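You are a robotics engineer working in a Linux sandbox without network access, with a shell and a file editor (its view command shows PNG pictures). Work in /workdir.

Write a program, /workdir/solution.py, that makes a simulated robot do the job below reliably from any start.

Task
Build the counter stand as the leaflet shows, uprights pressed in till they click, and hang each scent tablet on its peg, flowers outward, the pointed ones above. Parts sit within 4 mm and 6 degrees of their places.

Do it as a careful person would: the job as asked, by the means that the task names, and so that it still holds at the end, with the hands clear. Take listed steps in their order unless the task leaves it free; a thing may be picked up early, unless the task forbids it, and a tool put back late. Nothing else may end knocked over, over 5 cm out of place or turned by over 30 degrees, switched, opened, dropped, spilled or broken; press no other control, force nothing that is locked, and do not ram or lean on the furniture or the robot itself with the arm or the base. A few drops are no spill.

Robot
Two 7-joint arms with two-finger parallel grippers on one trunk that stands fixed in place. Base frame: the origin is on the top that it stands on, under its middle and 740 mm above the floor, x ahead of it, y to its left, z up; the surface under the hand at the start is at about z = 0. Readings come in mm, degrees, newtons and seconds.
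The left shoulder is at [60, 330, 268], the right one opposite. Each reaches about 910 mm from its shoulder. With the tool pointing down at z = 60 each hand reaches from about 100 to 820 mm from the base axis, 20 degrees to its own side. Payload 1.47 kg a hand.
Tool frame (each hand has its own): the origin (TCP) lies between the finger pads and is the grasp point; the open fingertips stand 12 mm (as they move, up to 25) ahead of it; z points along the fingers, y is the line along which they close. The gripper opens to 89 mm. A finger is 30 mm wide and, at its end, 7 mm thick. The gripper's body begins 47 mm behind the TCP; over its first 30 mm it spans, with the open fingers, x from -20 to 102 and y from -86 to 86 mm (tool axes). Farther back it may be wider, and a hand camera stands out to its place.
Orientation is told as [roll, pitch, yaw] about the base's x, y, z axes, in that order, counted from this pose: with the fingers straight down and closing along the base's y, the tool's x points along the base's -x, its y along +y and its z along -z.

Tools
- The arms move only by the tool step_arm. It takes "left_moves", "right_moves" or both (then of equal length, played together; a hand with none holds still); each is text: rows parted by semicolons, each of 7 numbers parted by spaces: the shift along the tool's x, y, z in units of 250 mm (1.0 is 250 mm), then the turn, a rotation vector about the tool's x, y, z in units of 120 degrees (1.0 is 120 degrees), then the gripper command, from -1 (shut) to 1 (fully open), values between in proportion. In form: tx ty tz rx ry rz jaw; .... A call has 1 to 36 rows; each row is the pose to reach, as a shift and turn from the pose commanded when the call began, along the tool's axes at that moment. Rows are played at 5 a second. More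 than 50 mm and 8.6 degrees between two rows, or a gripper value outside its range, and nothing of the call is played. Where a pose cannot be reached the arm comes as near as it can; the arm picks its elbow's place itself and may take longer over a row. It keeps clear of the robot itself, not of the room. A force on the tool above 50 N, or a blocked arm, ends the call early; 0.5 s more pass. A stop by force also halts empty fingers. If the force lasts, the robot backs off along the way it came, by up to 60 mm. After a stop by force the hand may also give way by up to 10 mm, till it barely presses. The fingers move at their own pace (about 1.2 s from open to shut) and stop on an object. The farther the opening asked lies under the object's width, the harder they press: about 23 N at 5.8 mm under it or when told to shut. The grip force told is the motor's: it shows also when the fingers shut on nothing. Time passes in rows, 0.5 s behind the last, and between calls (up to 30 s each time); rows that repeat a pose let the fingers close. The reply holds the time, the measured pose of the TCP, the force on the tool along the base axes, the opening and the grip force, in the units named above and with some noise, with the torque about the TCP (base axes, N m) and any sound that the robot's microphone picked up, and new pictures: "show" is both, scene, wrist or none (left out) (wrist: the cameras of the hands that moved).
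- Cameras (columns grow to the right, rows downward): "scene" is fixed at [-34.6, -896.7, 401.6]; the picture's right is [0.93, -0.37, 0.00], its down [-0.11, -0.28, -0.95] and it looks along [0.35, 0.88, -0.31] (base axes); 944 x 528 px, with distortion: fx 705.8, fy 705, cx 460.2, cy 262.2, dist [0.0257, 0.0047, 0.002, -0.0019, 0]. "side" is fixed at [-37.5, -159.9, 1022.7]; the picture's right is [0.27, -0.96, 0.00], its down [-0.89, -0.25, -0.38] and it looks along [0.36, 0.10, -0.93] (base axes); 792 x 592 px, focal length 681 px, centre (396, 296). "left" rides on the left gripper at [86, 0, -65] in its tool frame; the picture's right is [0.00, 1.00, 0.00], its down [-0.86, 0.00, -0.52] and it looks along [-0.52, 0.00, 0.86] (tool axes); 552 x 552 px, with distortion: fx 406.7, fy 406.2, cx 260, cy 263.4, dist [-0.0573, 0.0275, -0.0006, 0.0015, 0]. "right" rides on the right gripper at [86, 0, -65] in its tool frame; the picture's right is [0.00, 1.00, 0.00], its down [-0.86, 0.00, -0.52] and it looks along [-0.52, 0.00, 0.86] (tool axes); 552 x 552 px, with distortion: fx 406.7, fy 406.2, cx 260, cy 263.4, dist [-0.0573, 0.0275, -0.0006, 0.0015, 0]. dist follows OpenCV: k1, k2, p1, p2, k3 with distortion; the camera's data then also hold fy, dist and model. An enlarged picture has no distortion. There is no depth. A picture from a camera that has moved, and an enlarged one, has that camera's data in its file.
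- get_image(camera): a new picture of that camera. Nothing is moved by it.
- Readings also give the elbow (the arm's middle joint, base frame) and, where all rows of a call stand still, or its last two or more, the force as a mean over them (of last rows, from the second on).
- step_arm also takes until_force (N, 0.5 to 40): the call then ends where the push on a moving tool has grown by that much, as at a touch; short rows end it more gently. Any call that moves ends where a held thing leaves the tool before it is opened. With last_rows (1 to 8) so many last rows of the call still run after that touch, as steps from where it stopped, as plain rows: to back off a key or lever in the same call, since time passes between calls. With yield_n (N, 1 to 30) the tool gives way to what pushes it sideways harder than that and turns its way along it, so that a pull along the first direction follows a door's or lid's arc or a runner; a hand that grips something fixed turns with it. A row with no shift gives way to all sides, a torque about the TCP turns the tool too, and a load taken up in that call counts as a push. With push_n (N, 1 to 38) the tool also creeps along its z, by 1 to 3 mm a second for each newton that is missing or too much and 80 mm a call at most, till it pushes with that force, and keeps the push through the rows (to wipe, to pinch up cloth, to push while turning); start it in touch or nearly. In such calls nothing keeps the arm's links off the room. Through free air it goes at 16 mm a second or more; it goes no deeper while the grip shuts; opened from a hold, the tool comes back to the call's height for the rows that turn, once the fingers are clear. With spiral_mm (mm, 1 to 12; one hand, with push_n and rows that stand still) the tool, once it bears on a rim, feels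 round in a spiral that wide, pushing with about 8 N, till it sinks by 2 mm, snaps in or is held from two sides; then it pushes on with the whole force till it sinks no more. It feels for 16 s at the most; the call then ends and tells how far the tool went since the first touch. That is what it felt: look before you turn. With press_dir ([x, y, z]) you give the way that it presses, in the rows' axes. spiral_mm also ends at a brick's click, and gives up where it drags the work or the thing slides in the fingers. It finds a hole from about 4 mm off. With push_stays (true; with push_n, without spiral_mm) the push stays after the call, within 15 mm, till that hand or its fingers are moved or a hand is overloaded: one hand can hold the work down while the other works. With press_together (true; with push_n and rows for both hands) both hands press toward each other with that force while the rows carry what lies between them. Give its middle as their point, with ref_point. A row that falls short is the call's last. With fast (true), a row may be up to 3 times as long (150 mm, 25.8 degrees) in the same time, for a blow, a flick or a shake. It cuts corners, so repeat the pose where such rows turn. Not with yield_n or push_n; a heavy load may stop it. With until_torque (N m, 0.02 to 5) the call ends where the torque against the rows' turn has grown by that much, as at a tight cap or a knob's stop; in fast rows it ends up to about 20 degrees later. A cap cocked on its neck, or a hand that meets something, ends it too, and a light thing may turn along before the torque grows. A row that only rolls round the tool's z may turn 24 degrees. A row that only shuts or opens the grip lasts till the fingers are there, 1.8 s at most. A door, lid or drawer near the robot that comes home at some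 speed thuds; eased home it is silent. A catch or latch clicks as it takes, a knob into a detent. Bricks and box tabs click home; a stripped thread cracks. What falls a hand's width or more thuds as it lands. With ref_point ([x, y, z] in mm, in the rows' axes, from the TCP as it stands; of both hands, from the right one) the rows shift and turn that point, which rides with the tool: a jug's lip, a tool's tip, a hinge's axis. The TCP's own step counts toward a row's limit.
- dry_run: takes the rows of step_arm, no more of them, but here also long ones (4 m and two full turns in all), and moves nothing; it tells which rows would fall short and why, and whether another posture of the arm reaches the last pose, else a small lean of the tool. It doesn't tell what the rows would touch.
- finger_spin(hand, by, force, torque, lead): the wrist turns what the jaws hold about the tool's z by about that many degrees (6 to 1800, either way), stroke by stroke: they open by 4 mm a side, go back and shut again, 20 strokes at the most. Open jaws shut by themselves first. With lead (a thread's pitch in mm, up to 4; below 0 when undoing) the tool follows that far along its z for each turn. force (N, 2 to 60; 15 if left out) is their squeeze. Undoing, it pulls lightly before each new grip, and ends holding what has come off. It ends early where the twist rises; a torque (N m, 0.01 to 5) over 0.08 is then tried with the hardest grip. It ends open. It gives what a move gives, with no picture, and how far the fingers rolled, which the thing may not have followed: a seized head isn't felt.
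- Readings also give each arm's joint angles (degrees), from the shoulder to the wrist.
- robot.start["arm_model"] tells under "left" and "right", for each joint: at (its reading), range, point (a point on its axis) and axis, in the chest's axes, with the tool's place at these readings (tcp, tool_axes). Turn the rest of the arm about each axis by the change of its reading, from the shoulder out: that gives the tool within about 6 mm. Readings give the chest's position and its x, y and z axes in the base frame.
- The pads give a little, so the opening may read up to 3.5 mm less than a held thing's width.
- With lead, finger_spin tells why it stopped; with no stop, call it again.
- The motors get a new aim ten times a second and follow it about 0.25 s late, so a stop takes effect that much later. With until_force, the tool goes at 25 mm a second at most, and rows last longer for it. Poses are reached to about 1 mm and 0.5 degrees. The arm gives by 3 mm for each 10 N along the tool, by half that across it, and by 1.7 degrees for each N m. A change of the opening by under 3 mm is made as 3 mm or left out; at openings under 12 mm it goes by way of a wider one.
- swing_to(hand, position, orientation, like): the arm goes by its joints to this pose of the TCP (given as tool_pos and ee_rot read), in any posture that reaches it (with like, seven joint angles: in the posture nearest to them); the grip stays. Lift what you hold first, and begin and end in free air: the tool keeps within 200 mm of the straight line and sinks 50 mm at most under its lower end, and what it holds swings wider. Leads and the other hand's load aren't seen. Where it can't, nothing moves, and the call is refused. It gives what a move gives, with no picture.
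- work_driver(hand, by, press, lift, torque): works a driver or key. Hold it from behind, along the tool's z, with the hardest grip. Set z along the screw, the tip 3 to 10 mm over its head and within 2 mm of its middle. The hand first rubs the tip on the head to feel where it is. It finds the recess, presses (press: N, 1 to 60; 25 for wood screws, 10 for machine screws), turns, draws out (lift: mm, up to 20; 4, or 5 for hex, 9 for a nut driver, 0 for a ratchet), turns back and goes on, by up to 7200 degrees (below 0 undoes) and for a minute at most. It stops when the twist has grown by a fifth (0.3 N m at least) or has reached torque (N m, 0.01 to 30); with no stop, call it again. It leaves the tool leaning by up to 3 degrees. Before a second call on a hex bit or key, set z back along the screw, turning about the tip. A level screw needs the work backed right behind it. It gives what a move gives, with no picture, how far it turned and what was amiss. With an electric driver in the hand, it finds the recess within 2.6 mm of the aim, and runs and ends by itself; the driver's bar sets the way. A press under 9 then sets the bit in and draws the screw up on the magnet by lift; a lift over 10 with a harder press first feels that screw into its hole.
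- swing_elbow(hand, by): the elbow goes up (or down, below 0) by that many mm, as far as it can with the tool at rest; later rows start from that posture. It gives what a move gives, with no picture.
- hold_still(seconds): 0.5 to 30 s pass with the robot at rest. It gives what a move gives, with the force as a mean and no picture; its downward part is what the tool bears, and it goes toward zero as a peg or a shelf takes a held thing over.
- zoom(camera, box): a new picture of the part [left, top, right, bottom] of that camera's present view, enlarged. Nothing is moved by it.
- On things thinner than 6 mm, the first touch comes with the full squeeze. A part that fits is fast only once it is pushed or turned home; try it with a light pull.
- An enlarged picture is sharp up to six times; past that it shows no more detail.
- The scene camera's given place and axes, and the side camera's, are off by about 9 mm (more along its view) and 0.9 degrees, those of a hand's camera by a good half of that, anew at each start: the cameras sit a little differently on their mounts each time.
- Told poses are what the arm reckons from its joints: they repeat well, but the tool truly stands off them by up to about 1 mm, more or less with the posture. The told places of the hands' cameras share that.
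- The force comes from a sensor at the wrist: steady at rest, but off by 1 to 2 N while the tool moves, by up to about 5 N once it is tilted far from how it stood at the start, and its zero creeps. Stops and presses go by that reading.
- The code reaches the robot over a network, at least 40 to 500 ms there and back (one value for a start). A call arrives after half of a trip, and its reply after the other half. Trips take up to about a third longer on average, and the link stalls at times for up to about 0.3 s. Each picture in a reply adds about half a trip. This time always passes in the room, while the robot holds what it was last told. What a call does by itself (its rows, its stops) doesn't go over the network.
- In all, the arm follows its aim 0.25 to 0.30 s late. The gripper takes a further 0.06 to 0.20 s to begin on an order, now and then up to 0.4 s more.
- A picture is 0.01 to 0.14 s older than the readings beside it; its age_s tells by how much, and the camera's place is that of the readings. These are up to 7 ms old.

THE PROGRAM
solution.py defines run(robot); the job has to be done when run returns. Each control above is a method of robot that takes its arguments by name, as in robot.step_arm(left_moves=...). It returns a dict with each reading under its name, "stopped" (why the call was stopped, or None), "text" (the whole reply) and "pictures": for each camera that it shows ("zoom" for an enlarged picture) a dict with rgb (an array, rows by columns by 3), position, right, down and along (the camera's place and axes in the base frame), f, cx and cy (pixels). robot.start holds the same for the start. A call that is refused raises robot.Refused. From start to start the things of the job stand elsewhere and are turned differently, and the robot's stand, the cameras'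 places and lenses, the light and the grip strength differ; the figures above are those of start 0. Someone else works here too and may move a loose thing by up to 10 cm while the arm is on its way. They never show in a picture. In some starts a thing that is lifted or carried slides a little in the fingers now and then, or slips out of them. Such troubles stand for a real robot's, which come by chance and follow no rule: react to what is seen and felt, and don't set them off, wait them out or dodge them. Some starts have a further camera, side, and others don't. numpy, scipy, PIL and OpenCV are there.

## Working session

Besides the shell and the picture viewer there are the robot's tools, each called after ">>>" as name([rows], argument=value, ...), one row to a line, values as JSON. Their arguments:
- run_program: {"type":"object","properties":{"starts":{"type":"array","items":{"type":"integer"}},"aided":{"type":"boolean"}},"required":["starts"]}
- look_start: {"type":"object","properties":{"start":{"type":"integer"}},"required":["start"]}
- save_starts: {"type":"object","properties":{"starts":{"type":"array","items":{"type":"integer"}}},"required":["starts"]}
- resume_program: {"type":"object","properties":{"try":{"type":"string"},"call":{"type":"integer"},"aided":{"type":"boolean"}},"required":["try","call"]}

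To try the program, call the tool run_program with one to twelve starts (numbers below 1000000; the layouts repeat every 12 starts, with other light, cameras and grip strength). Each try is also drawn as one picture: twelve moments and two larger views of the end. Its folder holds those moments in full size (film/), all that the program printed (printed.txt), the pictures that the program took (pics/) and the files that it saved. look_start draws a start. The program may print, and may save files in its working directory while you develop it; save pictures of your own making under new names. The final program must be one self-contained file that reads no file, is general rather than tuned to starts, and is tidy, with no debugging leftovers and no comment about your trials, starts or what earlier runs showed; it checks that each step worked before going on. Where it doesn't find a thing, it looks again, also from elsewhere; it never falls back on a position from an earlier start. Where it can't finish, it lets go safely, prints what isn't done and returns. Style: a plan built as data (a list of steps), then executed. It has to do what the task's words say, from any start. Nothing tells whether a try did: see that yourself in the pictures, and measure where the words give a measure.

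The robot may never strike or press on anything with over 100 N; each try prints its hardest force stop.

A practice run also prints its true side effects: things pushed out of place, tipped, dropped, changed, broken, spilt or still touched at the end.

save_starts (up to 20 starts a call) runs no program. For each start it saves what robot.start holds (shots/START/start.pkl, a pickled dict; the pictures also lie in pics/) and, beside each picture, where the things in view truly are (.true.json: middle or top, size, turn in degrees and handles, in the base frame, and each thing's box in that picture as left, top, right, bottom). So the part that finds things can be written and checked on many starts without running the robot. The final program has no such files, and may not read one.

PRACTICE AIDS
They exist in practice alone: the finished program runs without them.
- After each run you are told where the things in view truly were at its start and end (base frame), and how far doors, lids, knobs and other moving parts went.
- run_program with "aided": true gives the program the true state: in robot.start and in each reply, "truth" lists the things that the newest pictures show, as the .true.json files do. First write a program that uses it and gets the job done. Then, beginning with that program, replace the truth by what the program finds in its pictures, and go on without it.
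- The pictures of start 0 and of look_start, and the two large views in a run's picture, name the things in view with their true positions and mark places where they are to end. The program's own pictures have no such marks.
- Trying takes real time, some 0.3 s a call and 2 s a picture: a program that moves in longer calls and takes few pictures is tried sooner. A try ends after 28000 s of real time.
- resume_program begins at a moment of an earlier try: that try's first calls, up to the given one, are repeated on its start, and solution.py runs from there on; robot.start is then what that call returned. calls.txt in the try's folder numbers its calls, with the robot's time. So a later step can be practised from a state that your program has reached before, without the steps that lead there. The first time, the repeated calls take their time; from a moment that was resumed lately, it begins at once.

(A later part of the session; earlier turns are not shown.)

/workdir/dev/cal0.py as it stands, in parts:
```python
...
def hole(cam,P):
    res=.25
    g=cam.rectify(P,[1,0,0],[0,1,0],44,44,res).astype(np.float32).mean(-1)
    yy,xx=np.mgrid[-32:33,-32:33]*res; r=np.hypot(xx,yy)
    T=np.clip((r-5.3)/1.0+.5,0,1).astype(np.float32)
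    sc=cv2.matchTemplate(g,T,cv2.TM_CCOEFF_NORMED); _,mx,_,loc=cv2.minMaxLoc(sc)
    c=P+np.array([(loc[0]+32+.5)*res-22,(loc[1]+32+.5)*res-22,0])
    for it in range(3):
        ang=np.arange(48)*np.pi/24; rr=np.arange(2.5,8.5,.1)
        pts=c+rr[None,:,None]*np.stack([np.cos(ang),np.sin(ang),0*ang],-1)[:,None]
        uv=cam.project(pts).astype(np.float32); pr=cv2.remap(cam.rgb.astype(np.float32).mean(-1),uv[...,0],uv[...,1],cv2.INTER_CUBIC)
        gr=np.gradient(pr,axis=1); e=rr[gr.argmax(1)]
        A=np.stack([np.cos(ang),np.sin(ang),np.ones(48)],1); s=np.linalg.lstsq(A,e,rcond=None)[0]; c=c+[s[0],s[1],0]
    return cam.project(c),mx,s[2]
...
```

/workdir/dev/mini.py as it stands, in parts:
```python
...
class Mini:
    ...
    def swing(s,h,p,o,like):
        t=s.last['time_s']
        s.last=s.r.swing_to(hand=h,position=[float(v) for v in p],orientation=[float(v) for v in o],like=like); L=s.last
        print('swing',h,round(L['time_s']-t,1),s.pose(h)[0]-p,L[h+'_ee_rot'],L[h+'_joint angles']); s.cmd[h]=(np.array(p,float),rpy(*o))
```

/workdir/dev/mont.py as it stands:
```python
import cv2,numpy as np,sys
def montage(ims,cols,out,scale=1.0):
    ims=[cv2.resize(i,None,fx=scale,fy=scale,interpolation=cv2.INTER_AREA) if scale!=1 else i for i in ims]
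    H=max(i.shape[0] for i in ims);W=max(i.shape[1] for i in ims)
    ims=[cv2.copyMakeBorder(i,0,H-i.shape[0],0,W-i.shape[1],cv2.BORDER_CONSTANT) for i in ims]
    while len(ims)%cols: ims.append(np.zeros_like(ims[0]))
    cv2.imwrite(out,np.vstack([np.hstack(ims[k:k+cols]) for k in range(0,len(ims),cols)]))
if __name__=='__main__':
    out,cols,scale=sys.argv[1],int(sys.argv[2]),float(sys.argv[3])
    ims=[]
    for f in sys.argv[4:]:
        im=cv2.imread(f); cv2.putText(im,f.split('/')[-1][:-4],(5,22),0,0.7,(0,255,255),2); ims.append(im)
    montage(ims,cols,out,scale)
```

View /workdir/tmp/a.png

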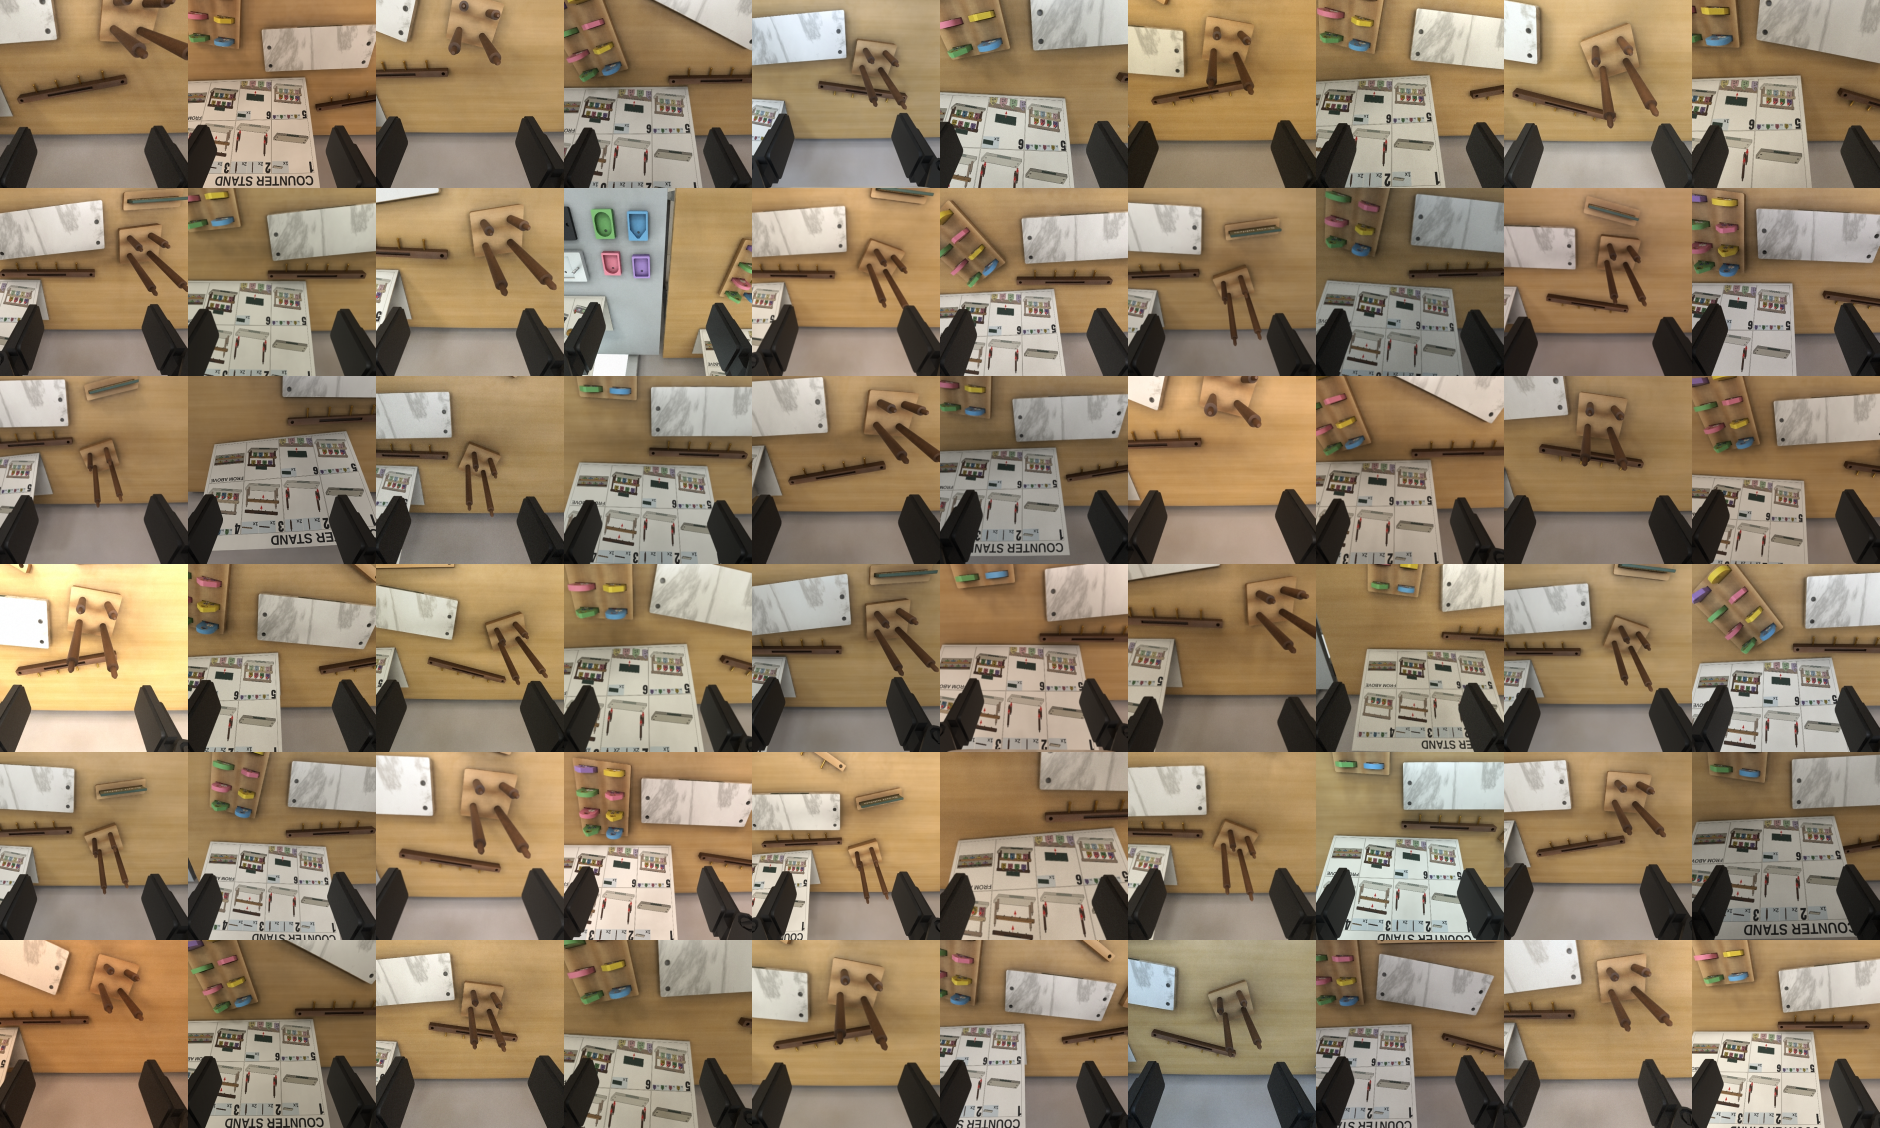

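```bash
mkdir -p /workdir/src; cd /workdir/src; cat > 01_geometry.py <<'EOF'
"""Builds the counter stand and hangs the scent tablets on it.

Every part has a small edge model that is fitted to the hand cameras' pictures:
where it stands, how it sits in the fingers, and where it has come to rest. Arm
moves are simulated against these models before they are played. The job itself
is the list PLAN at the end of the file. Lengths are in mm, angles in degrees,
and poses are 4 x 4 matrices in the robot's base frame.
"""
import itertools
from dataclasses import dataclass, field

import cv2
import numpy as np
from scipy.optimize import least_squares
from scipy.spatial.transform import Rotation

X, Y, Z = np.eye(3)
HANDS = ("left", "right")


# ---------------------------------------------------------------- geometry

def move_by(x=0.0, y=0.0, z=0.0):
    pose = np.eye(4)
    pose[:3, 3] = x, y, z
    return pose


def turn(rotvec, about=(0, 0, 0)):
    """A turn by a rotation vector in degrees, about a point."""
    pose = np.eye(4)
    pose[:3, :3] = cv2.Rodrigues(np.radians(np.asarray(rotvec, float)))[0]
    pose[:3, 3] = about - pose[:3, :3] @ about
    return pose


def placed(x, y, z, yaw):
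    return move_by(x, y, z) @ turn(yaw * Z)


def shifted(pose, shift):
    """The pose moved along the base axes."""
    return move_by(*shift) @ pose


def frame(origin, x_axis, z_axis):
    z_axis = unit(z_axis)
    y_axis = unit(np.cross(z_axis, x_axis))
    pose = move_by(*origin)
    pose[:3, :3] = np.column_stack([np.cross(y_axis, z_axis), y_axis, z_axis])
    return pose


def inv(pose):
    out = np.eye(4)
    out[:3, :3] = pose[:3, :3].T
    out[:3, 3] = -pose[:3, :3].T @ pose[:3, 3]
    return out


def carry(pose, points):
    return np.asarray(points, float) @ pose[:3, :3].T + pose[:3, 3]


def unit(v):
    v = np.asarray(v, float)
    return v / np.maximum(np.linalg.norm(v, axis=-1, keepdims=True), 1e-9)


def norm(v):
    return float(np.linalg.norm(v))


def rotvec_of(pose):
    return Rotation.from_matrix(pose[:3, :3]).as_rotvec(degrees=True)


def yaw_of(pose):
    return float(np.degrees(np.arctan2(pose[1, 0], pose[0, 0])))


def angle_between(a, b):
    return float(np.degrees(np.arccos(np.clip(unit(a) @ unit(b), -1, 1))))


def ramp(value, low, high):
    """0 at low, 1 at high, linear between them."""
    return np.clip((value - low) / (high - low), 0, 1)


FINGERS_DOWN = np.diag([-1.0, 1.0, -1.0])


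def tool_pose(position, angles):
    pose = move_by(*position)
    pose[:3, :3] = Rotation.from_euler("xyz", angles, degrees=True).as_matrix() @ FINGERS_DOWN
    return pose


def tool_angles(pose):
    return Rotation.from_matrix(pose[:3, :3] @ FINGERS_DOWN).as_euler("xyz", degrees=True)


class Solids:
    """A set of rounded boxes: for each its pose, its core's half sizes and the rounding."""

    def __init__(self, poses=(), halves=(), radii=()):
        self.poses = np.reshape(poses, (-1, 4, 4)).astype(float)
        self.halves = np.reshape(halves, (-1, 3)).astype(float)
        self.radii = np.reshape(radii, -1).astype(float)

    @staticmethod
    def box(low, high, radius=0.0):
        low, high = np.minimum(low, high), np.maximum(low, high)
        return Solids(move_by(*(low + high) / 2), np.maximum((high - low) / 2 - radius, 0), radius)

    @staticmethod
    def rod(a, b, radius):
        a, b = np.asarray(a, float), np.asarray(b, float)
        side = X if abs(unit(b - a)[0]) < 0.9 else Y
        return Solids(frame((a + b) / 2, side, b - a), (0, 0, norm(b - a) / 2), radius)

    @staticmethod
    def join(sets):
        sets = [Solids(), *sets]
        return Solids(*(np.concatenate([getattr(s, k) for s in sets])
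                        for k in ("poses", "halves", "radii")))

    def at(self, pose):
        return Solids(pose @ self.poses, self.halves, self.radii)

    def grown(self, by):
        return Solids(self.poses, self.halves, self.radii + by)

    def local(self, points):
        """The points in each box's own axes: boxes x points x 3."""
        return (points[None] - self.poses[:, None, :3, 3]) @ self.poses[:, :3, :3]

    def gap(self, balls):
        """The least distance from any of the balls (x, y, z, radius) to any of the boxes."""
        if not len(self.radii) or not len(balls):
            return np.inf
        low, high = balls[:, :3].min(0), balls[:, :3].max(0)
        extent = (np.abs(self.poses[:, :3, :3]) @ self.halves[..., None])[..., 0]
        apart = np.abs(self.poses[:, :3, 3] - (low + high) / 2) - extent - (high - low) / 2
        near = np.linalg.norm(np.maximum(apart, 0), axis=1) - self.radii < balls[:, 3].max() + 40
        if not near.any():
            return 40.0
        some = Solids(self.poses[near], self.halves[near], self.radii[near])
        out = np.maximum(np.abs(some.local(balls[:, :3])) - some.halves[:, None], 0)
        distance = np.sqrt(np.einsum("bpk,bpk->bp", out, out))
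        return min(float((distance - some.radii[:, None] - balls[:, 3]).min()), 40.0)

    def hides(self, points, eye, rounding=1.0, margin=0.0):
        """Which points lie behind a box as seen from the eye."""
        if not len(self.radii) or not len(points):
            return np.zeros(len(points), bool)
        half = np.maximum(self.halves + rounding * self.radii[:, None] + margin, 0)[:, None]
        start = self.local(points)
        way = self.local(eye[None]) - start
        way = np.where(np.abs(way) < 1e-9, 1e-9, way)
        a, b = (-half - start) / way, (half - start) / way
        enter, leave = np.minimum(a, b).max(-1), np.maximum(a, b).min(-1)
        return ((enter < leave) & (leave > 0) & (enter < 1)).any(0)

    def balls(self, largest=20.0):
        """Balls that fill the boxes."""
        out = []
        for pose, half, radius in zip(self.poses, self.halves, self.radii):
            size = half + radius
            r = max(min(size.min(), largest), radius)
            axes = [np.linspace(r - s, s - r, int(np.ceil(2 * (s - r) / max(1.3 * r, 7))) + 1)
                    if s > r + 0.3 else [0.0] for s in size]
            centres = carry(pose, list(itertools.product(*axes)))
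            out.append(np.column_stack([centres, np.full(len(centres), r)]))
        return np.vstack(out)


def carry_balls(pose, balls):
    return np.column_stack([carry(pose, balls[:, :3]), balls[:, 3]])
EOF
cat > 02_shapes.py <<'EOF'


# ---------------------------------------------------------------- what the parts look like

BASE_TOP = 24.0
SOCKET_X = 138.0                          # the uprights stand this far from the middle
ROW_Y = {"lower": -12.0, "upper": 42.0}   # the rails' lines on the base
RAIL_Z = {"lower": 102.0, "upper": 186.0}  # the uprights' shoulders, which carry the rails
RAIL_WIDTH, RAIL_HEIGHT = 18.0, 22.0
PEG_XS = (-90.0, -30.0, 30.0, 90.0)
PEG_Z, PEG_TIP = 10.0, 35.0               # above the rail's foot, ahead of its middle
FOOT_TENON, TOP_TENON = 16.0, 20.0
TABLET_WIDTH, TABLET_HEIGHT, EYELET_Z = 42.0, 62.0, 49.0
HANG_AHEAD, HANG_DROP = 18.0, 3.0         # a hanging tablet's eyelet: ahead of the rail, under the peg
SIGN_HEIGHT, SLOT_DEPTH = 50.0, 12.0
SAMPLE_STEP = 1.5


def circle(radius, x=0.0, y=0.0, start=0.0, end=360.0, count=24):
    a = np.radians(np.linspace(start, end, count, endpoint=end - start < 360))
    return np.column_stack([x + radius * np.cos(a), y + radius * np.sin(a)])


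def oblong(length, width, corner=0.0):
    signs = ((1, 1), (-1, 1), (-1, -1), (1, -1))
    return np.vstack([circle(corner, sx * (length / 2 - corner), sy * (width / 2 - corner),
                             90 * k, 90 * k + 90, 4 if corner else 1)
                      for k, (sx, sy) in enumerate(signs)])


class Shape:
    """Points on a part's edges, each with its tangent and the normals of the two faces there."""
    SHARP, SMOOTH, MARK = range(3)

    def __init__(self, solids, colour, centre):
        self.solids, self.colour, self.centre = Solids.join(solids), colour, np.array(centre, float)
        self.vectors = np.zeros((0, 4, 3))
        self.kinds = np.zeros(0, int)
        self.tinted = np.zeros(0, bool)

    def line(self, pose, a, b, first, second, kind, tinted=True):
        a, b = np.asarray(a, float), np.asarray(b, float)
        count = max(1, round(norm(b - a) / SAMPLE_STEP))
        rows = np.empty((count, 4, 3))
        rows[:, 0] = carry(pose, a + np.outer((np.arange(count) + 0.5) / count, b - a))
        rows[:, 1:] = unit([b - a, first, second]) @ pose[:3, :3].T
        self.vectors = np.concatenate([self.vectors, rows])
        self.kinds = np.append(self.kinds, np.full(count, kind))
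        self.tinted = np.append(self.tinted, np.full(count, tinted))

    def prism(self, outline, low, high, pose=np.eye(4)):
        after = np.roll(outline, -1, 0)
        sides = unit(np.cross(np.c_[after - outline, np.zeros(len(outline))], Z))
        for a, b, side, before in zip(outline, after, sides, np.roll(sides, 1, 0)):
            self.line(pose, (*a, low), (*b, low), -Z, side, self.SHARP)
            self.line(pose, (*a, high), (*b, high), Z, side, self.SHARP)
            kind = self.SHARP if angle_between(side, before) > 32 else self.SMOOTH
            self.line(pose, (*a, low), (*a, high), before, side, kind)
        return self

    def opening(self, outline, z, pose=np.eye(4)):
        """The rim of a hole or mark in a face that looks along the pose's z."""
        for a, b in zip(outline, np.roll(outline, -1, 0)):
            self.line(pose, (*a, z), (*b, z), Z, np.cross(Z, (*(b - a), 0)), self.MARK)
        return self

    def lathe(self, profile, pose=np.eye(4), tinted=True, facets=24):
        """A turned part; the profile lists radius and height from the foot up."""
        def out(k, normal):
            a = 2 * np.pi * k / facets
            return np.array([normal[0] * np.cos(a), normal[0] * np.sin(a), normal[1]])
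        profile = np.array(profile, float)
        normals = [unit((b[1] - a[1], a[0] - b[0])) for a, b in zip(profile, profile[1:])]
        for k, (i, normal) in itertools.product(range(facets), enumerate(normals)):
            if normal[0] > 0.1:
                self.line(pose, out(k, profile[i]), out(k, profile[i + 1]),
                          out(k - 0.5, normal), out(k + 0.5, normal), self.SMOOTH, tinted)
            below = normals[i - 1]
            if i and below[0] * normal[1] - below[1] * normal[0] > 0:
                kind = self.SHARP if below @ normal < 0.5 else self.SMOOTH
                self.line(pose, out(k, profile[i]), out(k + 1, profile[i]),
                          out(k + 0.5, below), out(k + 0.5, normal), kind, tinted)
        return self


FACING_FRONT = turn(90 * X)   # an outline's y becomes z, and its face looks along -y


def slab_shape(length, width, height, corner, colour):
    solid = Solids.box((-length / 2, -width / 2, 0), (length / 2, width / 2, height))
    return Shape([solid], colour, (0, 0, height / 2)).prism(oblong(length, width, corner), 0, height)


def base_shape():
    shape = slab_shape(310, 120, BASE_TOP, 5, "white")
    for x, y in itertools.product((-SOCKET_X, SOCKET_X), ROW_Y.values()):
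        shape.opening(circle(5.6, x, y), BASE_TOP)
    return shape


def upright_shape(length):
    neck = length - TOP_TENON
    solids = [Solids.rod((0, 0, 5), (0, 0, 20), 5), Solids.rod((0, 0, 22), (0, 0, neck - 6), 8),
              Solids.rod((0, 0, neck - 4), (0, 0, length - 4), 4)]
    return Shape(solids, "brown", (0, 0, length / 2)).lathe(
        [(0, 0), (3.5, 0), (5, 2), (5, FOOT_TENON), (8, FOOT_TENON), (8, neck), (4, neck),
         (4, length - 4), (2, length), (0, length)])


def rail_shape(slotted):
    shape = slab_shape(300, RAIL_WIDTH, RAIL_HEIGHT, 2, "brown" if slotted else None)
    for x in (-SOCKET_X, SOCKET_X):
        shape.opening(circle(4.5, x), RAIL_HEIGHT).opening(circle(4.5, x), 0, turn(180 * X))
    for x in PEG_XS:
        shape.lathe([(2.25, 9), (2.25, 30), (3.2, 32), (1.2, PEG_TIP), (0, PEG_TIP)],
                    move_by(x, 0, PEG_Z) @ FACING_FRONT, tinted=False, facets=16)
        peg = Solids.rod((x, -9, PEG_Z), (x, 3 - PEG_TIP, PEG_Z), 3)
        shape.solids = Solids.join([shape.solids, peg])
    return shape.opening(oblong(122, 7.5), RAIL_HEIGHT) if slotted else shape


def tablet_shape(pointed, colour):
    top = ([(21, 39), (3, 62), (-3, 62), (-21, 39)] if pointed
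           else circle(21, 0, 41, 0, 180, 13))
    shoulder = 10 if pointed else 16
    solids = [Solids.box((-21, -5, 0), (21, 5, 41 if pointed else 47)),
              Solids.box((-shoulder, -5, 39), (shoulder, 5, 53 if pointed else 55)),
              Solids.box((-5, -5, 50), (5, 5, 61))]
    shape = Shape(solids, colour, (0, 0, TABLET_HEIGHT / 2))
    shape.prism(np.vstack([[(-21, 0), (21, 0)], top]), -5, 5, FACING_FRONT)
    shape.opening(circle(7.5, 0, EYELET_Z), 5.2, FACING_FRONT)
    shape.opening(circle(5.5, 0, EYELET_Z), 5.2, FACING_FRONT)
    return shape.opening(circle(5.5, 0, EYELET_Z), 5, turn(180 * Z) @ FACING_FRONT)


def sign_shape():
    return slab_shape(120, 6, SIGN_HEIGHT, 0, "forest")


# ---------------------------------------------------------------- the hand

CAMERA_MOUNT = frame((86, 0, -65), Y, (-0.5175, 0, 0.8557))
FULL_OPENING = 88.7


def fingertip(width):
    """How far the fingertips stand ahead of the TCP at this opening."""
    return np.sqrt(55 ** 2 - (width / 2 - 9) ** 2) - 29.7


def finger_solids(width):
    tip, solids = fingertip(width), []
    for side in (-1, 1):
        y = side * width / 2
        knuckle, elbow = (0, y + side * 10, tip - 43), (0, y + side * 43, tip - 69 - width / 9)
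        solids += [Solids.box((-15.5, y, tip - 14), (15.5, y + side * 7, tip)),
                   Solids.box((-15.5, y, tip - 42), (15.5, y + side * 13.5, tip - 11)),
                   Solids.rod(knuckle + 7 * X, knuckle - 7 * X, 7.5),
                   Solids.rod(knuckle, elbow, 8), Solids.rod(elbow, (0, side * 48, -72 - width / 6), 8)]
        solids += [Solids.rod(knuckle + x * X, (x, side * 20, -60), 7) for x in (-7, 7)]
    return Solids.join(solids)


HAND_BODY = Solids.join([
    Solids.box((-23, -53, -75), (29, 53, -47), 9), Solids.box((-30, -53, -115), (33, 53, -62), 16),
    Solids.box((-36, -50, -155), (36, 50, -100), 24), Solids.rod((0, 0, -150), (0, 0, -255), 39),
    Solids.box((-59, -22, -120), (-33, 22, -81), 7),
    Solids.rod((40, 0, -120), (85, 0, -93), 7), Solids.box((74, -15, -100), (112, 15, -64), 10)])
EOF
cat > 03_vision.py <<'EOF'


# ---------------------------------------------------------------- pictures

ORIENTATIONS = 8


class Lens:
    """What has been learnt about one hand's camera: its mounting error and its colours."""

    def __init__(self):
        self.error = np.zeros(6)
        self.table = None


class View:
    """One picture with its camera, and the fingers that show in it."""

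    def __init__(self, picture, lens, tool, width):
        self.lens, self.tool = lens, tool
        self.rgb = np.ascontiguousarray(picture["rgb"], np.float32)
        self.focal = np.array([picture["f"], picture.get("fy", picture["f"])], float)
        self.middle = np.array([picture["cx"], picture["cy"]], float)
        self.dist = np.array(picture.get("dist", np.zeros(5)), float)
        self.told = frame(picture["position"], picture["right"], picture["along"])
        self.fingers = finger_solids(width).at(tool)
        self.size = np.array(self.rgb.shape[1::-1])
        self.smooth = cv2.GaussianBlur(self.rgb, (0, 0), 0.8)
        self.cache = {}

    def camera(self, error=None):
        error = self.lens.error if error is None else error
        return self.told @ move_by(*error[:3]) @ turn(error[3:])

    @property
    def eye(self):
        return self.camera()[:3, 3]

    def project(self, points, error=None):
        q = carry(inv(self.camera(error)), points)
        depth = np.maximum(q[..., 2], 1.0)
        x, y = np.clip(q[..., 0] / depth, -1.5, 1.5), np.clip(q[..., 1] / depth, -1.5, 1.5)
        k1, k2, p1, p2, k3 = self.dist
        r2 = x * x + y * y
        gain = 1 + r2 * (k1 + r2 * (k2 + r2 * k3))
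        bent = np.stack([x * gain + 2 * p1 * x * y + p2 * (r2 + 2 * x * x),
                         y * gain + p1 * (r2 + 2 * y * y) + 2 * p2 * x * y], -1)
        return bent * self.focal + self.middle

    def on_level(self, pixels, z):
        """Where the rays through these pixels meet the level z."""
        matrix = np.array([[self.focal[0], 0, self.middle[0]], [0, self.focal[1], self.middle[1]], Z])
        flat = cv2.undistortPoints(np.reshape(pixels, (-1, 1, 2)).astype(float), matrix, self.dist)
        rays = np.c_[flat[:, 0], np.ones(len(flat))] @ self.camera()[:3, :3].T
        return self.eye + rays * ((z - self.eye[2]) / np.minimum(rays[:, 2], -1e-3))[:, None]

    def inside(self, pixels, border=3):
        return ((pixels >= border) & (pixels <= self.size - 1 - border)).all(-1)

    def sample(self, image, pixels):
        pixels = pixels.astype(np.float32)
        return cv2.remap(image, pixels[..., 0], pixels[..., 1], cv2.INTER_LINEAR,
                         borderMode=cv2.BORDER_REPLICATE)

    def cached(self, key, make):
        if key not in self.cache:
            self.cache[key] = make()
        return self.cache[key]

    def gradient(self):
        """The colour gradient's direction, its strength relative to brightness, and its noise."""
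        def make():
            gx = cv2.Sobel(self.smooth, cv2.CV_32F, 1, 0) / 8
            gy = cv2.Sobel(self.smooth, cv2.CV_32F, 0, 1) / 8
            xx, yy, xy = (gx * gx).sum(-1), (gy * gy).sum(-1), (gx * gy).sum(-1)
            angle = np.arctan2(2 * xy, xx - yy) / 2
            strength = np.sqrt((xx + yy + np.hypot(xx - yy, 2 * xy)) / 2)
            strength /= self.smooth.mean(-1) + 60
            return angle, strength, max(float(np.percentile(strength, 35)), 0.003)
        return self.cached("gradient", make)

    def edge_distances(self):
        """For faint and for clear edges of each orientation, the distance to the nearest one."""
        def make():
            angle, strength, noise = self.gradient()
            grid = np.dstack(np.meshgrid(*map(np.arange, self.size)))
            across = np.dstack([np.cos(angle), np.sin(angle)])
            ridge = ((strength >= self.sample(strength, grid + across))
                     & (strength >= self.sample(strength, grid - across)))
            maps = np.empty((2, ORIENTATIONS, *strength.shape), np.uint8)
            for k in range(ORIENTATIONS):
                aligned = ridge & (np.abs(np.cos(angle - k * np.pi / ORIENTATIONS)) > 0.94)
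                for level, floor in enumerate((3 * noise, 3 * noise + 0.025)):
                    blank = (~(aligned & (strength > floor))).astype(np.uint8)
                    maps[level, k] = np.minimum(4 * cv2.distanceTransform(blank, cv2.DIST_L2, 3), 255)
            return maps
        return self.cached("distances", make)

    def likeness(self, colour):
        """How much each pixel looks like this colour, from 0 to 1."""
        return self.cached(colour, lambda: colour_likeness(self.smooth, self.lens.table, colour))


def colour_likeness(rgb, table, colour):
    return np.ones(rgb.shape[:2], np.float32)


# ---------------------------------------------------------------- fitting a shape to pictures

@dataclass
class Edges:
    """The points of a shape's edges that one view shows."""
    view: View
    local: np.ndarray
    pixels: np.ndarray
    normals: np.ndarray
    outline: np.ndarray
    tinted: np.ndarray
    scale: float
    share: float


def visible_edges(shape, pose, view, others, most=320):
    eye = view.eye
    points, tangents, first, second = shape.vectors.transpose(1, 0, 2)
    toward = unit(carry(inv(pose), eye) - points)
    a, b = np.einsum("ij,ij->i", first, toward), np.einsum("ij,ij->i", second, toward)
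    rim = (a > 0) != (b > 0)
    keep = np.select([shape.kinds == Shape.SHARP, shape.kinds == Shape.SMOOTH],
                     [(a > 0) | (b > 0), rim], a > 0.3)
    index = np.flatnonzero(keep)
    index = index[~shape.solids.hides(points[index], carry(inv(pose), eye), 0.7, -0.7)]
    whole = max(len(index), 1)
    index = index[view.inside(view.project(carry(pose, points[index])), 5)]
    world = carry(pose, points[index])
    index = index[~(others.hides(world, eye, margin=0.4) | view.fingers.hides(world, eye, margin=0.8))]
    share = len(index) / whole
    pixels = view.project(carry(pose, points[index]))
    along = view.project(carry(pose, points[index] + 0.2 * tangents[index])) - pixels
    normals = unit(along[:, ::-1] * (1, -1))
    outward = np.where((shape.kinds[index] == Shape.MARK)[:, None], second[index], first[index] + second[index])
    out = view.project(carry(pose, points[index] + 0.2 * outward)) - pixels
    normals *= np.where(np.einsum("ij,ij->i", out, normals) < 0, -1, 1)[:, None]
    scale = view.focal[0] / norm(carry(pose, shape.centre) - eye)
    some = np.flatnonzero(np.linalg.norm(along, axis=1) > 0.04 * scale)
    cells = np.c_[pixels[some] // 2.5, np.round(normals[some] * 1.5)]
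    some = some[np.sort(np.unique(cells, axis=0, return_index=True)[1])]
    if len(some) > most:
        some = some[np.linspace(0, len(some) - 1, most).astype(int)]
    index = index[some]
    outline = rim[index] | (shape.kinds[index] == Shape.MARK)
    tinted = shape.tinted[index] & (shape.kinds[index] != Shape.MARK) & rim[index]
    return Edges(view, points[index], pixels[some], normals[some], outline, tinted, scale, share)


def find_edges(edges, reach):
    """For each point, how far out along its normal the picture's edge lies, and how clear it is."""
    view, step = edges.view, 0.5
    offsets = np.arange(-reach - 1.5, reach + 1.6, step)
    lines = edges.pixels[:, None] + offsets[:, None] * edges.normals[:, None]
    along = edges.normals[:, None, ::-1] * (1, -1)
    profile = sum(view.sample(view.smooth, lines + k * along) for k in (-1, 0, 1)) / 3
    slope = np.linalg.norm(profile[:, 2:] - profile[:, :-2], axis=-1) / (2 * step)
    slope = (slope[:, :-2] + 2 * slope[:, 1:-1] + slope[:, 2:]) / 4
    before, here, after = slope[:, :-2], slope[:, 1:-1], slope[:, 2:]
    offsets = offsets[3:-3]
    strength = here / (profile[:, 3:-3].mean(-1) + 60)
    clear = ramp(strength, 1.5 * view.gradient()[2], 4 * view.gradient()[2] + 0.008)
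    merit = ((here >= before) & (here > after)) * np.sqrt(here) * np.exp(-(offsets / reach) ** 2)
    rows, best = np.arange(len(here)), merit.argmax(1)
    a, b, c = before[rows, best], here[rows, best], after[rows, best]
    offset = offsets[best] + step * np.clip((a - c) / np.minimum(2 * (a - 2 * b + c), -1e-6), -0.5, 0.5)
    return offset, clear[rows, best] * (merit[rows, best] > 0)


@dataclass
class Fit:
    """A fitted pose; score is the share of the outline that the pictures confirm."""
    pose: np.ndarray
    score: float = 0.0
    tint: float = 0.0
    share: float = 0.0
    spread: np.ndarray = field(default_factory=lambda: np.full(6, np.inf))
    matches: list = field(default_factory=list)


class Fitter:
    """Moves a shape from a guessed pose till its edges lie on those in the pictures.

    spread tells how far the guess may be off: three shifts and three turns, along
    and about the axes of pivot (by default the base axes, at the shape's centre).
    """

    def __init__(self, shape, guess, views, spread, others=Solids(), pivot=None):
        self.shape, self.guess, self.views, self.others = shape, guess, views, others
        self.spread = np.array(spread, float)
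        self.pivot = move_by(*carry(guess, shape.centre)) if pivot is None else pivot

    def pose(self, x):
        return self.pivot @ move_by(*x[:3]) @ turn(x[3:]) @ inv(self.pivot) @ self.guess

    def linearised(self, x, most):
        """Each view's edges at x, with the pixels' derivatives by the six parameters."""
        poses = [self.pose(x + 0.05 * step) for step in np.eye(6)]
        for view in self.views:
            edges = visible_edges(self.shape, self.pose(x), view, self.others, most)
            if len(edges.pixels) >= 8:
                moved = np.stack([view.project(carry(p, edges.local)) for p in poses], -1)
                yield edges, (moved - edges.pixels[..., None]) / 0.05

    def search(self, x):
        """A random search that narrows, round by round, about its best guesses."""
        random = np.random.default_rng(0)
        best, width = x[None], self.spread
        for round_ in range(6):
            seen = list(self.linearised(best[0], 140))
            if not seen:
                break
            count = 2500 if round_ == 0 else 700
            tries = best[random.integers(len(best), size=count)] + random.normal(size=(count, 6)) * width
            tries = np.vstack([best, np.clip(tries, -3 * self.spread, 3 * self.spread)])
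            merit = sum(self.merit(edges, slopes, tries - best[0], width) for edges, slopes in seen)
            merit = merit / sum(len(edges.pixels) for edges, _ in seen)
            merit -= 0.004 * ((tries / np.maximum(self.spread, 1e-6)) ** 2).sum(1)
            best, width = tries[np.argsort(-merit)[:24 if round_ < 3 else 6]], width * 0.45
        return best[0]

    def merit(self, edges, slopes, steps, width):
        view = edges.view
        wander = np.median(np.linalg.norm(slopes * width, axis=(1, 2)))
        blur = float(np.clip(0.25 * wander, 1.0, 12.0))
        pixels = edges.pixels + (steps @ slopes.reshape(-1, 6).T).reshape(len(steps), -1, 2)

        def flat(p):
            p = np.clip(p + 0.5, 0, view.size - 1).astype(np.int32)
            return p[..., 1] * view.size[0] + p[..., 0]
        angle = np.arctan2(edges.normals[:, 1], edges.normals[:, 0])
        bins = np.round(angle * ORIENTATIONS / np.pi).astype(int) % ORIENTATIONS
        index = flat(pixels) + bins * view.size.prod()
        falloff = np.exp(-0.5 * (np.arange(256) / 4 / blur) ** 2).astype(np.float32)
        faint, clear = view.edge_distances().reshape(2, -1)
        merit = (0.4 * falloff[faint[index]] + 0.6 * falloff[clear[index]]) @ np.where(edges.outline, 1, 0.6)
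        if self.shape.colour:
            likeness = view.likeness(self.shape.colour).ravel()
            step = edges.normals[edges.tinted] * max(1.5 * edges.scale, blur, 2.0)
            rim = pixels[:, edges.tinted]
            merit += 0.6 * (likeness[flat(rim - step)] - 0.6 * likeness[flat(rim + step)]).sum(1)
        return merit

    def refine(self, x):
        prior = np.diag(1 / np.maximum(self.spread, 1e-3) ** 2)
        result = Fit(self.pose(x))
        for reach in (4.0, 3.0, 2.0, 2.0):
            matches, rows, offsets, weights = [], [], [], []
            for edges, slopes in self.linearised(x, 320):
                offset, clear = find_edges(edges, reach)
                matches.append((edges, offset, clear))
                rows.append(np.einsum("pk,pkj->pj", edges.normals, slopes))
                offsets.append(offset)
                weights.append(clear * np.where(edges.outline, 1, 0.5))
            if not matches:
                return result
            rows, offsets, weights = np.vstack(rows), np.concatenate(offsets), np.concatenate(weights)
            step = np.zeros(6)
            for _ in range(5):
                robust = weights / (1 + ((offsets - rows @ step) / (0.3 * reach)) ** 2) ** 2
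                information = rows.T @ (rows * robust[:, None]) / EDGE_NOISE ** 2 + prior
                step = np.linalg.solve(information, rows.T @ (robust * offsets) / EDGE_NOISE ** 2 - prior @ x)
            x = x + step
        outline = np.concatenate([edges.outline for edges, _, _ in matches])
        close = ramp(np.abs(offsets - rows @ step), 1.8, 0.8)
        score = float((weights * close)[outline].sum() / max(outline.sum(), 12))
        return Fit(self.pose(x), score, self.tint([edges for edges, _, _ in matches]),
                   max(edges.share for edges, _, _ in matches),
                   np.sqrt(np.diag(np.linalg.inv(information))), matches)

    def tint(self, seen):
        """How well the colour just inside the outline agrees with the shape's."""
        if not self.shape.colour:
            return 1.0
        values = [edges.view.sample(edges.view.likeness(self.shape.colour),
                                    (edges.pixels - edges.normals * max(2 * edges.scale, 2))[None])[0]
                  [edges.tinted] for edges in seen]
        values = np.concatenate(values)
        return float(values.mean()) if len(values) else 0.0

    def run(self):
        return self.refine(self.search(np.zeros(6)))


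EDGE_NOISE = 1.0


def fit(shape, guess, views, spread, others=Solids(), pivot=None):
    return Fitter(shape, guess, views, spread, others, pivot).run()


def calibrate(lens, shape, pose, views, others):
    """Finds a camera's mounting error, and the shape's pose, from views of it from several sides."""
    for round_ in range(3):
        spread = (6, 6, 6, 0.5, 0.5, 1) if round_ == 0 else (1, 1, 1, 0.2, 0.2, 0.2)
        fits = [fit(shape, pose, [view], spread, others) for view in views]
        matches = [m for f in fits if f.score > 0.45 for m in f.matches]
        if len(matches) < 3:
            return None

        def residuals(x):
            moved = move_by(*x[6:9]) @ turn(x[9] * Z, pose[:3, 3]) @ pose
            out = [x[:3] / 5, x[3:6] / 0.5, [moved[2, 3] / 0.3]]
            for edges, offset, clear in matches:
                pixels = edges.view.project(carry(moved, edges.local), x[:6])
                error = np.einsum("ij,ij->i", pixels - edges.pixels, edges.normals) - offset
                out.append(error * clear * edges.outline / 0.7)
            return np.concatenate(out)
        x = np.r_[lens.error, np.zeros(4)]
        for loss in ("linear", "cauchy"):
            x = least_squares(residuals, x, loss=loss).x
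        lens.error = x[:6]
        pose = move_by(*x[6:9]) @ turn(x[9] * Z, pose[:3, 3]) @ pose
    return pose
EOF
cd /workdir; cat > dev/lib.py <<'EOF'
"""dev: loads the sources as one module"""
import glob,pickle,json,sys,time,os
exec(compile(''.join(open(f).read() for f in sorted(glob.glob('/workdir/src/*.py'))),'/workdir/tmp/all.py','exec'))
open('/workdir/tmp/all.py','w').write(''.join(open(f).read() for f in sorted(glob.glob('/workdir/src/*.py'))))
sys.path.insert(0,'/workdir/dev')
from mont import montage
np.set_printoptions(suppress=True,precision=2,linewidth=200)
def view_of(pic,lens,width=88.7):
    told=frame(pic['position'],pic['right'],pic['along'])
    return View(pic,lens,told@inv(CAMERA_MOUNT),width)
def load_view(path,lens,width=88.7):
    pic=json.load(open(path+'.json')); pic['rgb']=cv2.imread(path+'.png')[...,::-1]
    return view_of(pic,lens,width)
def overlay(view,fits,scale=2,crop=False):
    im=cv2.resize(view.rgb.astype(np.uint8)[...,::-1],None,fx=scale,fy=scale,interpolation=cv2.INTER_CUBIC); P=[]
    for f in fits:
        for e,off,clear in f.matches:
            if e.view is not view: continue
            for p,o,c in zip(e.pixels,off,clear):
                q=((p+.5)*scale-.5); P.append(q)
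                cv2.circle(im,tuple((q*8).astype(int)),8,(0,255,0) if abs(o)<.8 and c>.5 else (0,255,255) if abs(o)<1.6 and c>.5 else (0,0,255),-1,cv2.LINE_AA,3)
    if crop and P:
        lo=np.maximum(np.min(P,0)-25,0).astype(int); hi=(np.max(P,0)+25).astype(int); im=im[lo[1]:hi[1],lo[0]:hi[0]]
    return im
def desc(p): return '%s yaw %.2f tilt %.2f'%(p[:3,3],yaw_of(p),angle_between(p[:3,2],Z))
EOF
cat > dev/t1.py <<'EOF'
from lib import *
L=pickle.load(open('runs/003_start0/log.pkl','rb'))
lens={'r':Lens(),'l':Lens()}
t=time.time(); B=base_shape(); RA=rail_shape(False); RB=rail_shape(True); print(time.time()-t)
for h in 'rl':
    V=[view_of(l['pic'],lens[h]) for l in L if l['tag']=='base_'+h]
    t=time.time(); p=calibrate(lens[h],B,placed(350,-70,0,-85),V,Solids()); print(h,lens[h].error,desc(p),time.time()-t)
    for v in V:
        f=fit(B,p,[v],(2,2,2,0,0,1)); print('  ',desc(f.pose),round(f.score,2),f.spread)
pickle.dump({h:lens[h].error for h in lens},open('tmp/lens0.pkl','wb'))
ims=[overlay(V[0],[fit(B,p,[V[0]],(2,2,0,0,0,1))],2,True)]
for i,S,g in((21,RB,placed(527,98,0,-78)@move_by(0,13,0)),(24,RA,placed(145,-10,0,-81)@move_by(0,13,0))):
    V=[view_of(L[k]['pic'],lens['l']) for k in(i,i+1,i+2)]
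    t=time.time(); f=fit(S,shifted(g,(8,-7,0)),V[:1],(8,8,0,0,0,3)); print(desc(f.pose),desc(g),f.score,time.time()-t)
    f=fit(S,f.pose,V,(2,2,2,0,0,1)); print(desc(f.pose),f.score)
    ims+=[overlay(v,[f],2,True) for v in V]
montage(ims,2,'tmp/a.png',0.9)
EOF
PYTHONPATH=dev python3 dev/t1.py
```

```text
Traceback (most recent call last):
  File "/workdir/dev/t1.py", line 1, in <module>
    from lib import *
  File "/workdir/dev/lib.py", line 3, in <module>
    exec(compile(''.join(open(f).read() for f in sorted(glob.glob('/workdir/src/*.py'))),'/workdir/tmp/all.py','exec'))
    ~~~~^^^^^^^^^^^^^^^^^^^^^^^^^^^^^^^^^^^^^^^^^^^^^^^^^^^^^^^^^^^^^^^^^^^^^^^^^^^^^^^^^^^^^^^^^^^^^^^^^^^^^^^^^^^^^^^
  File "/workdir/tmp/all.py", line 12, in <module>
    pic=json.load(open(path+'.json')); pic['rgb']=cv2.imread(path+'.png')[...,::-1]
    ^^^^^^
ModuleNotFoundError: No module named 'cv2'
```

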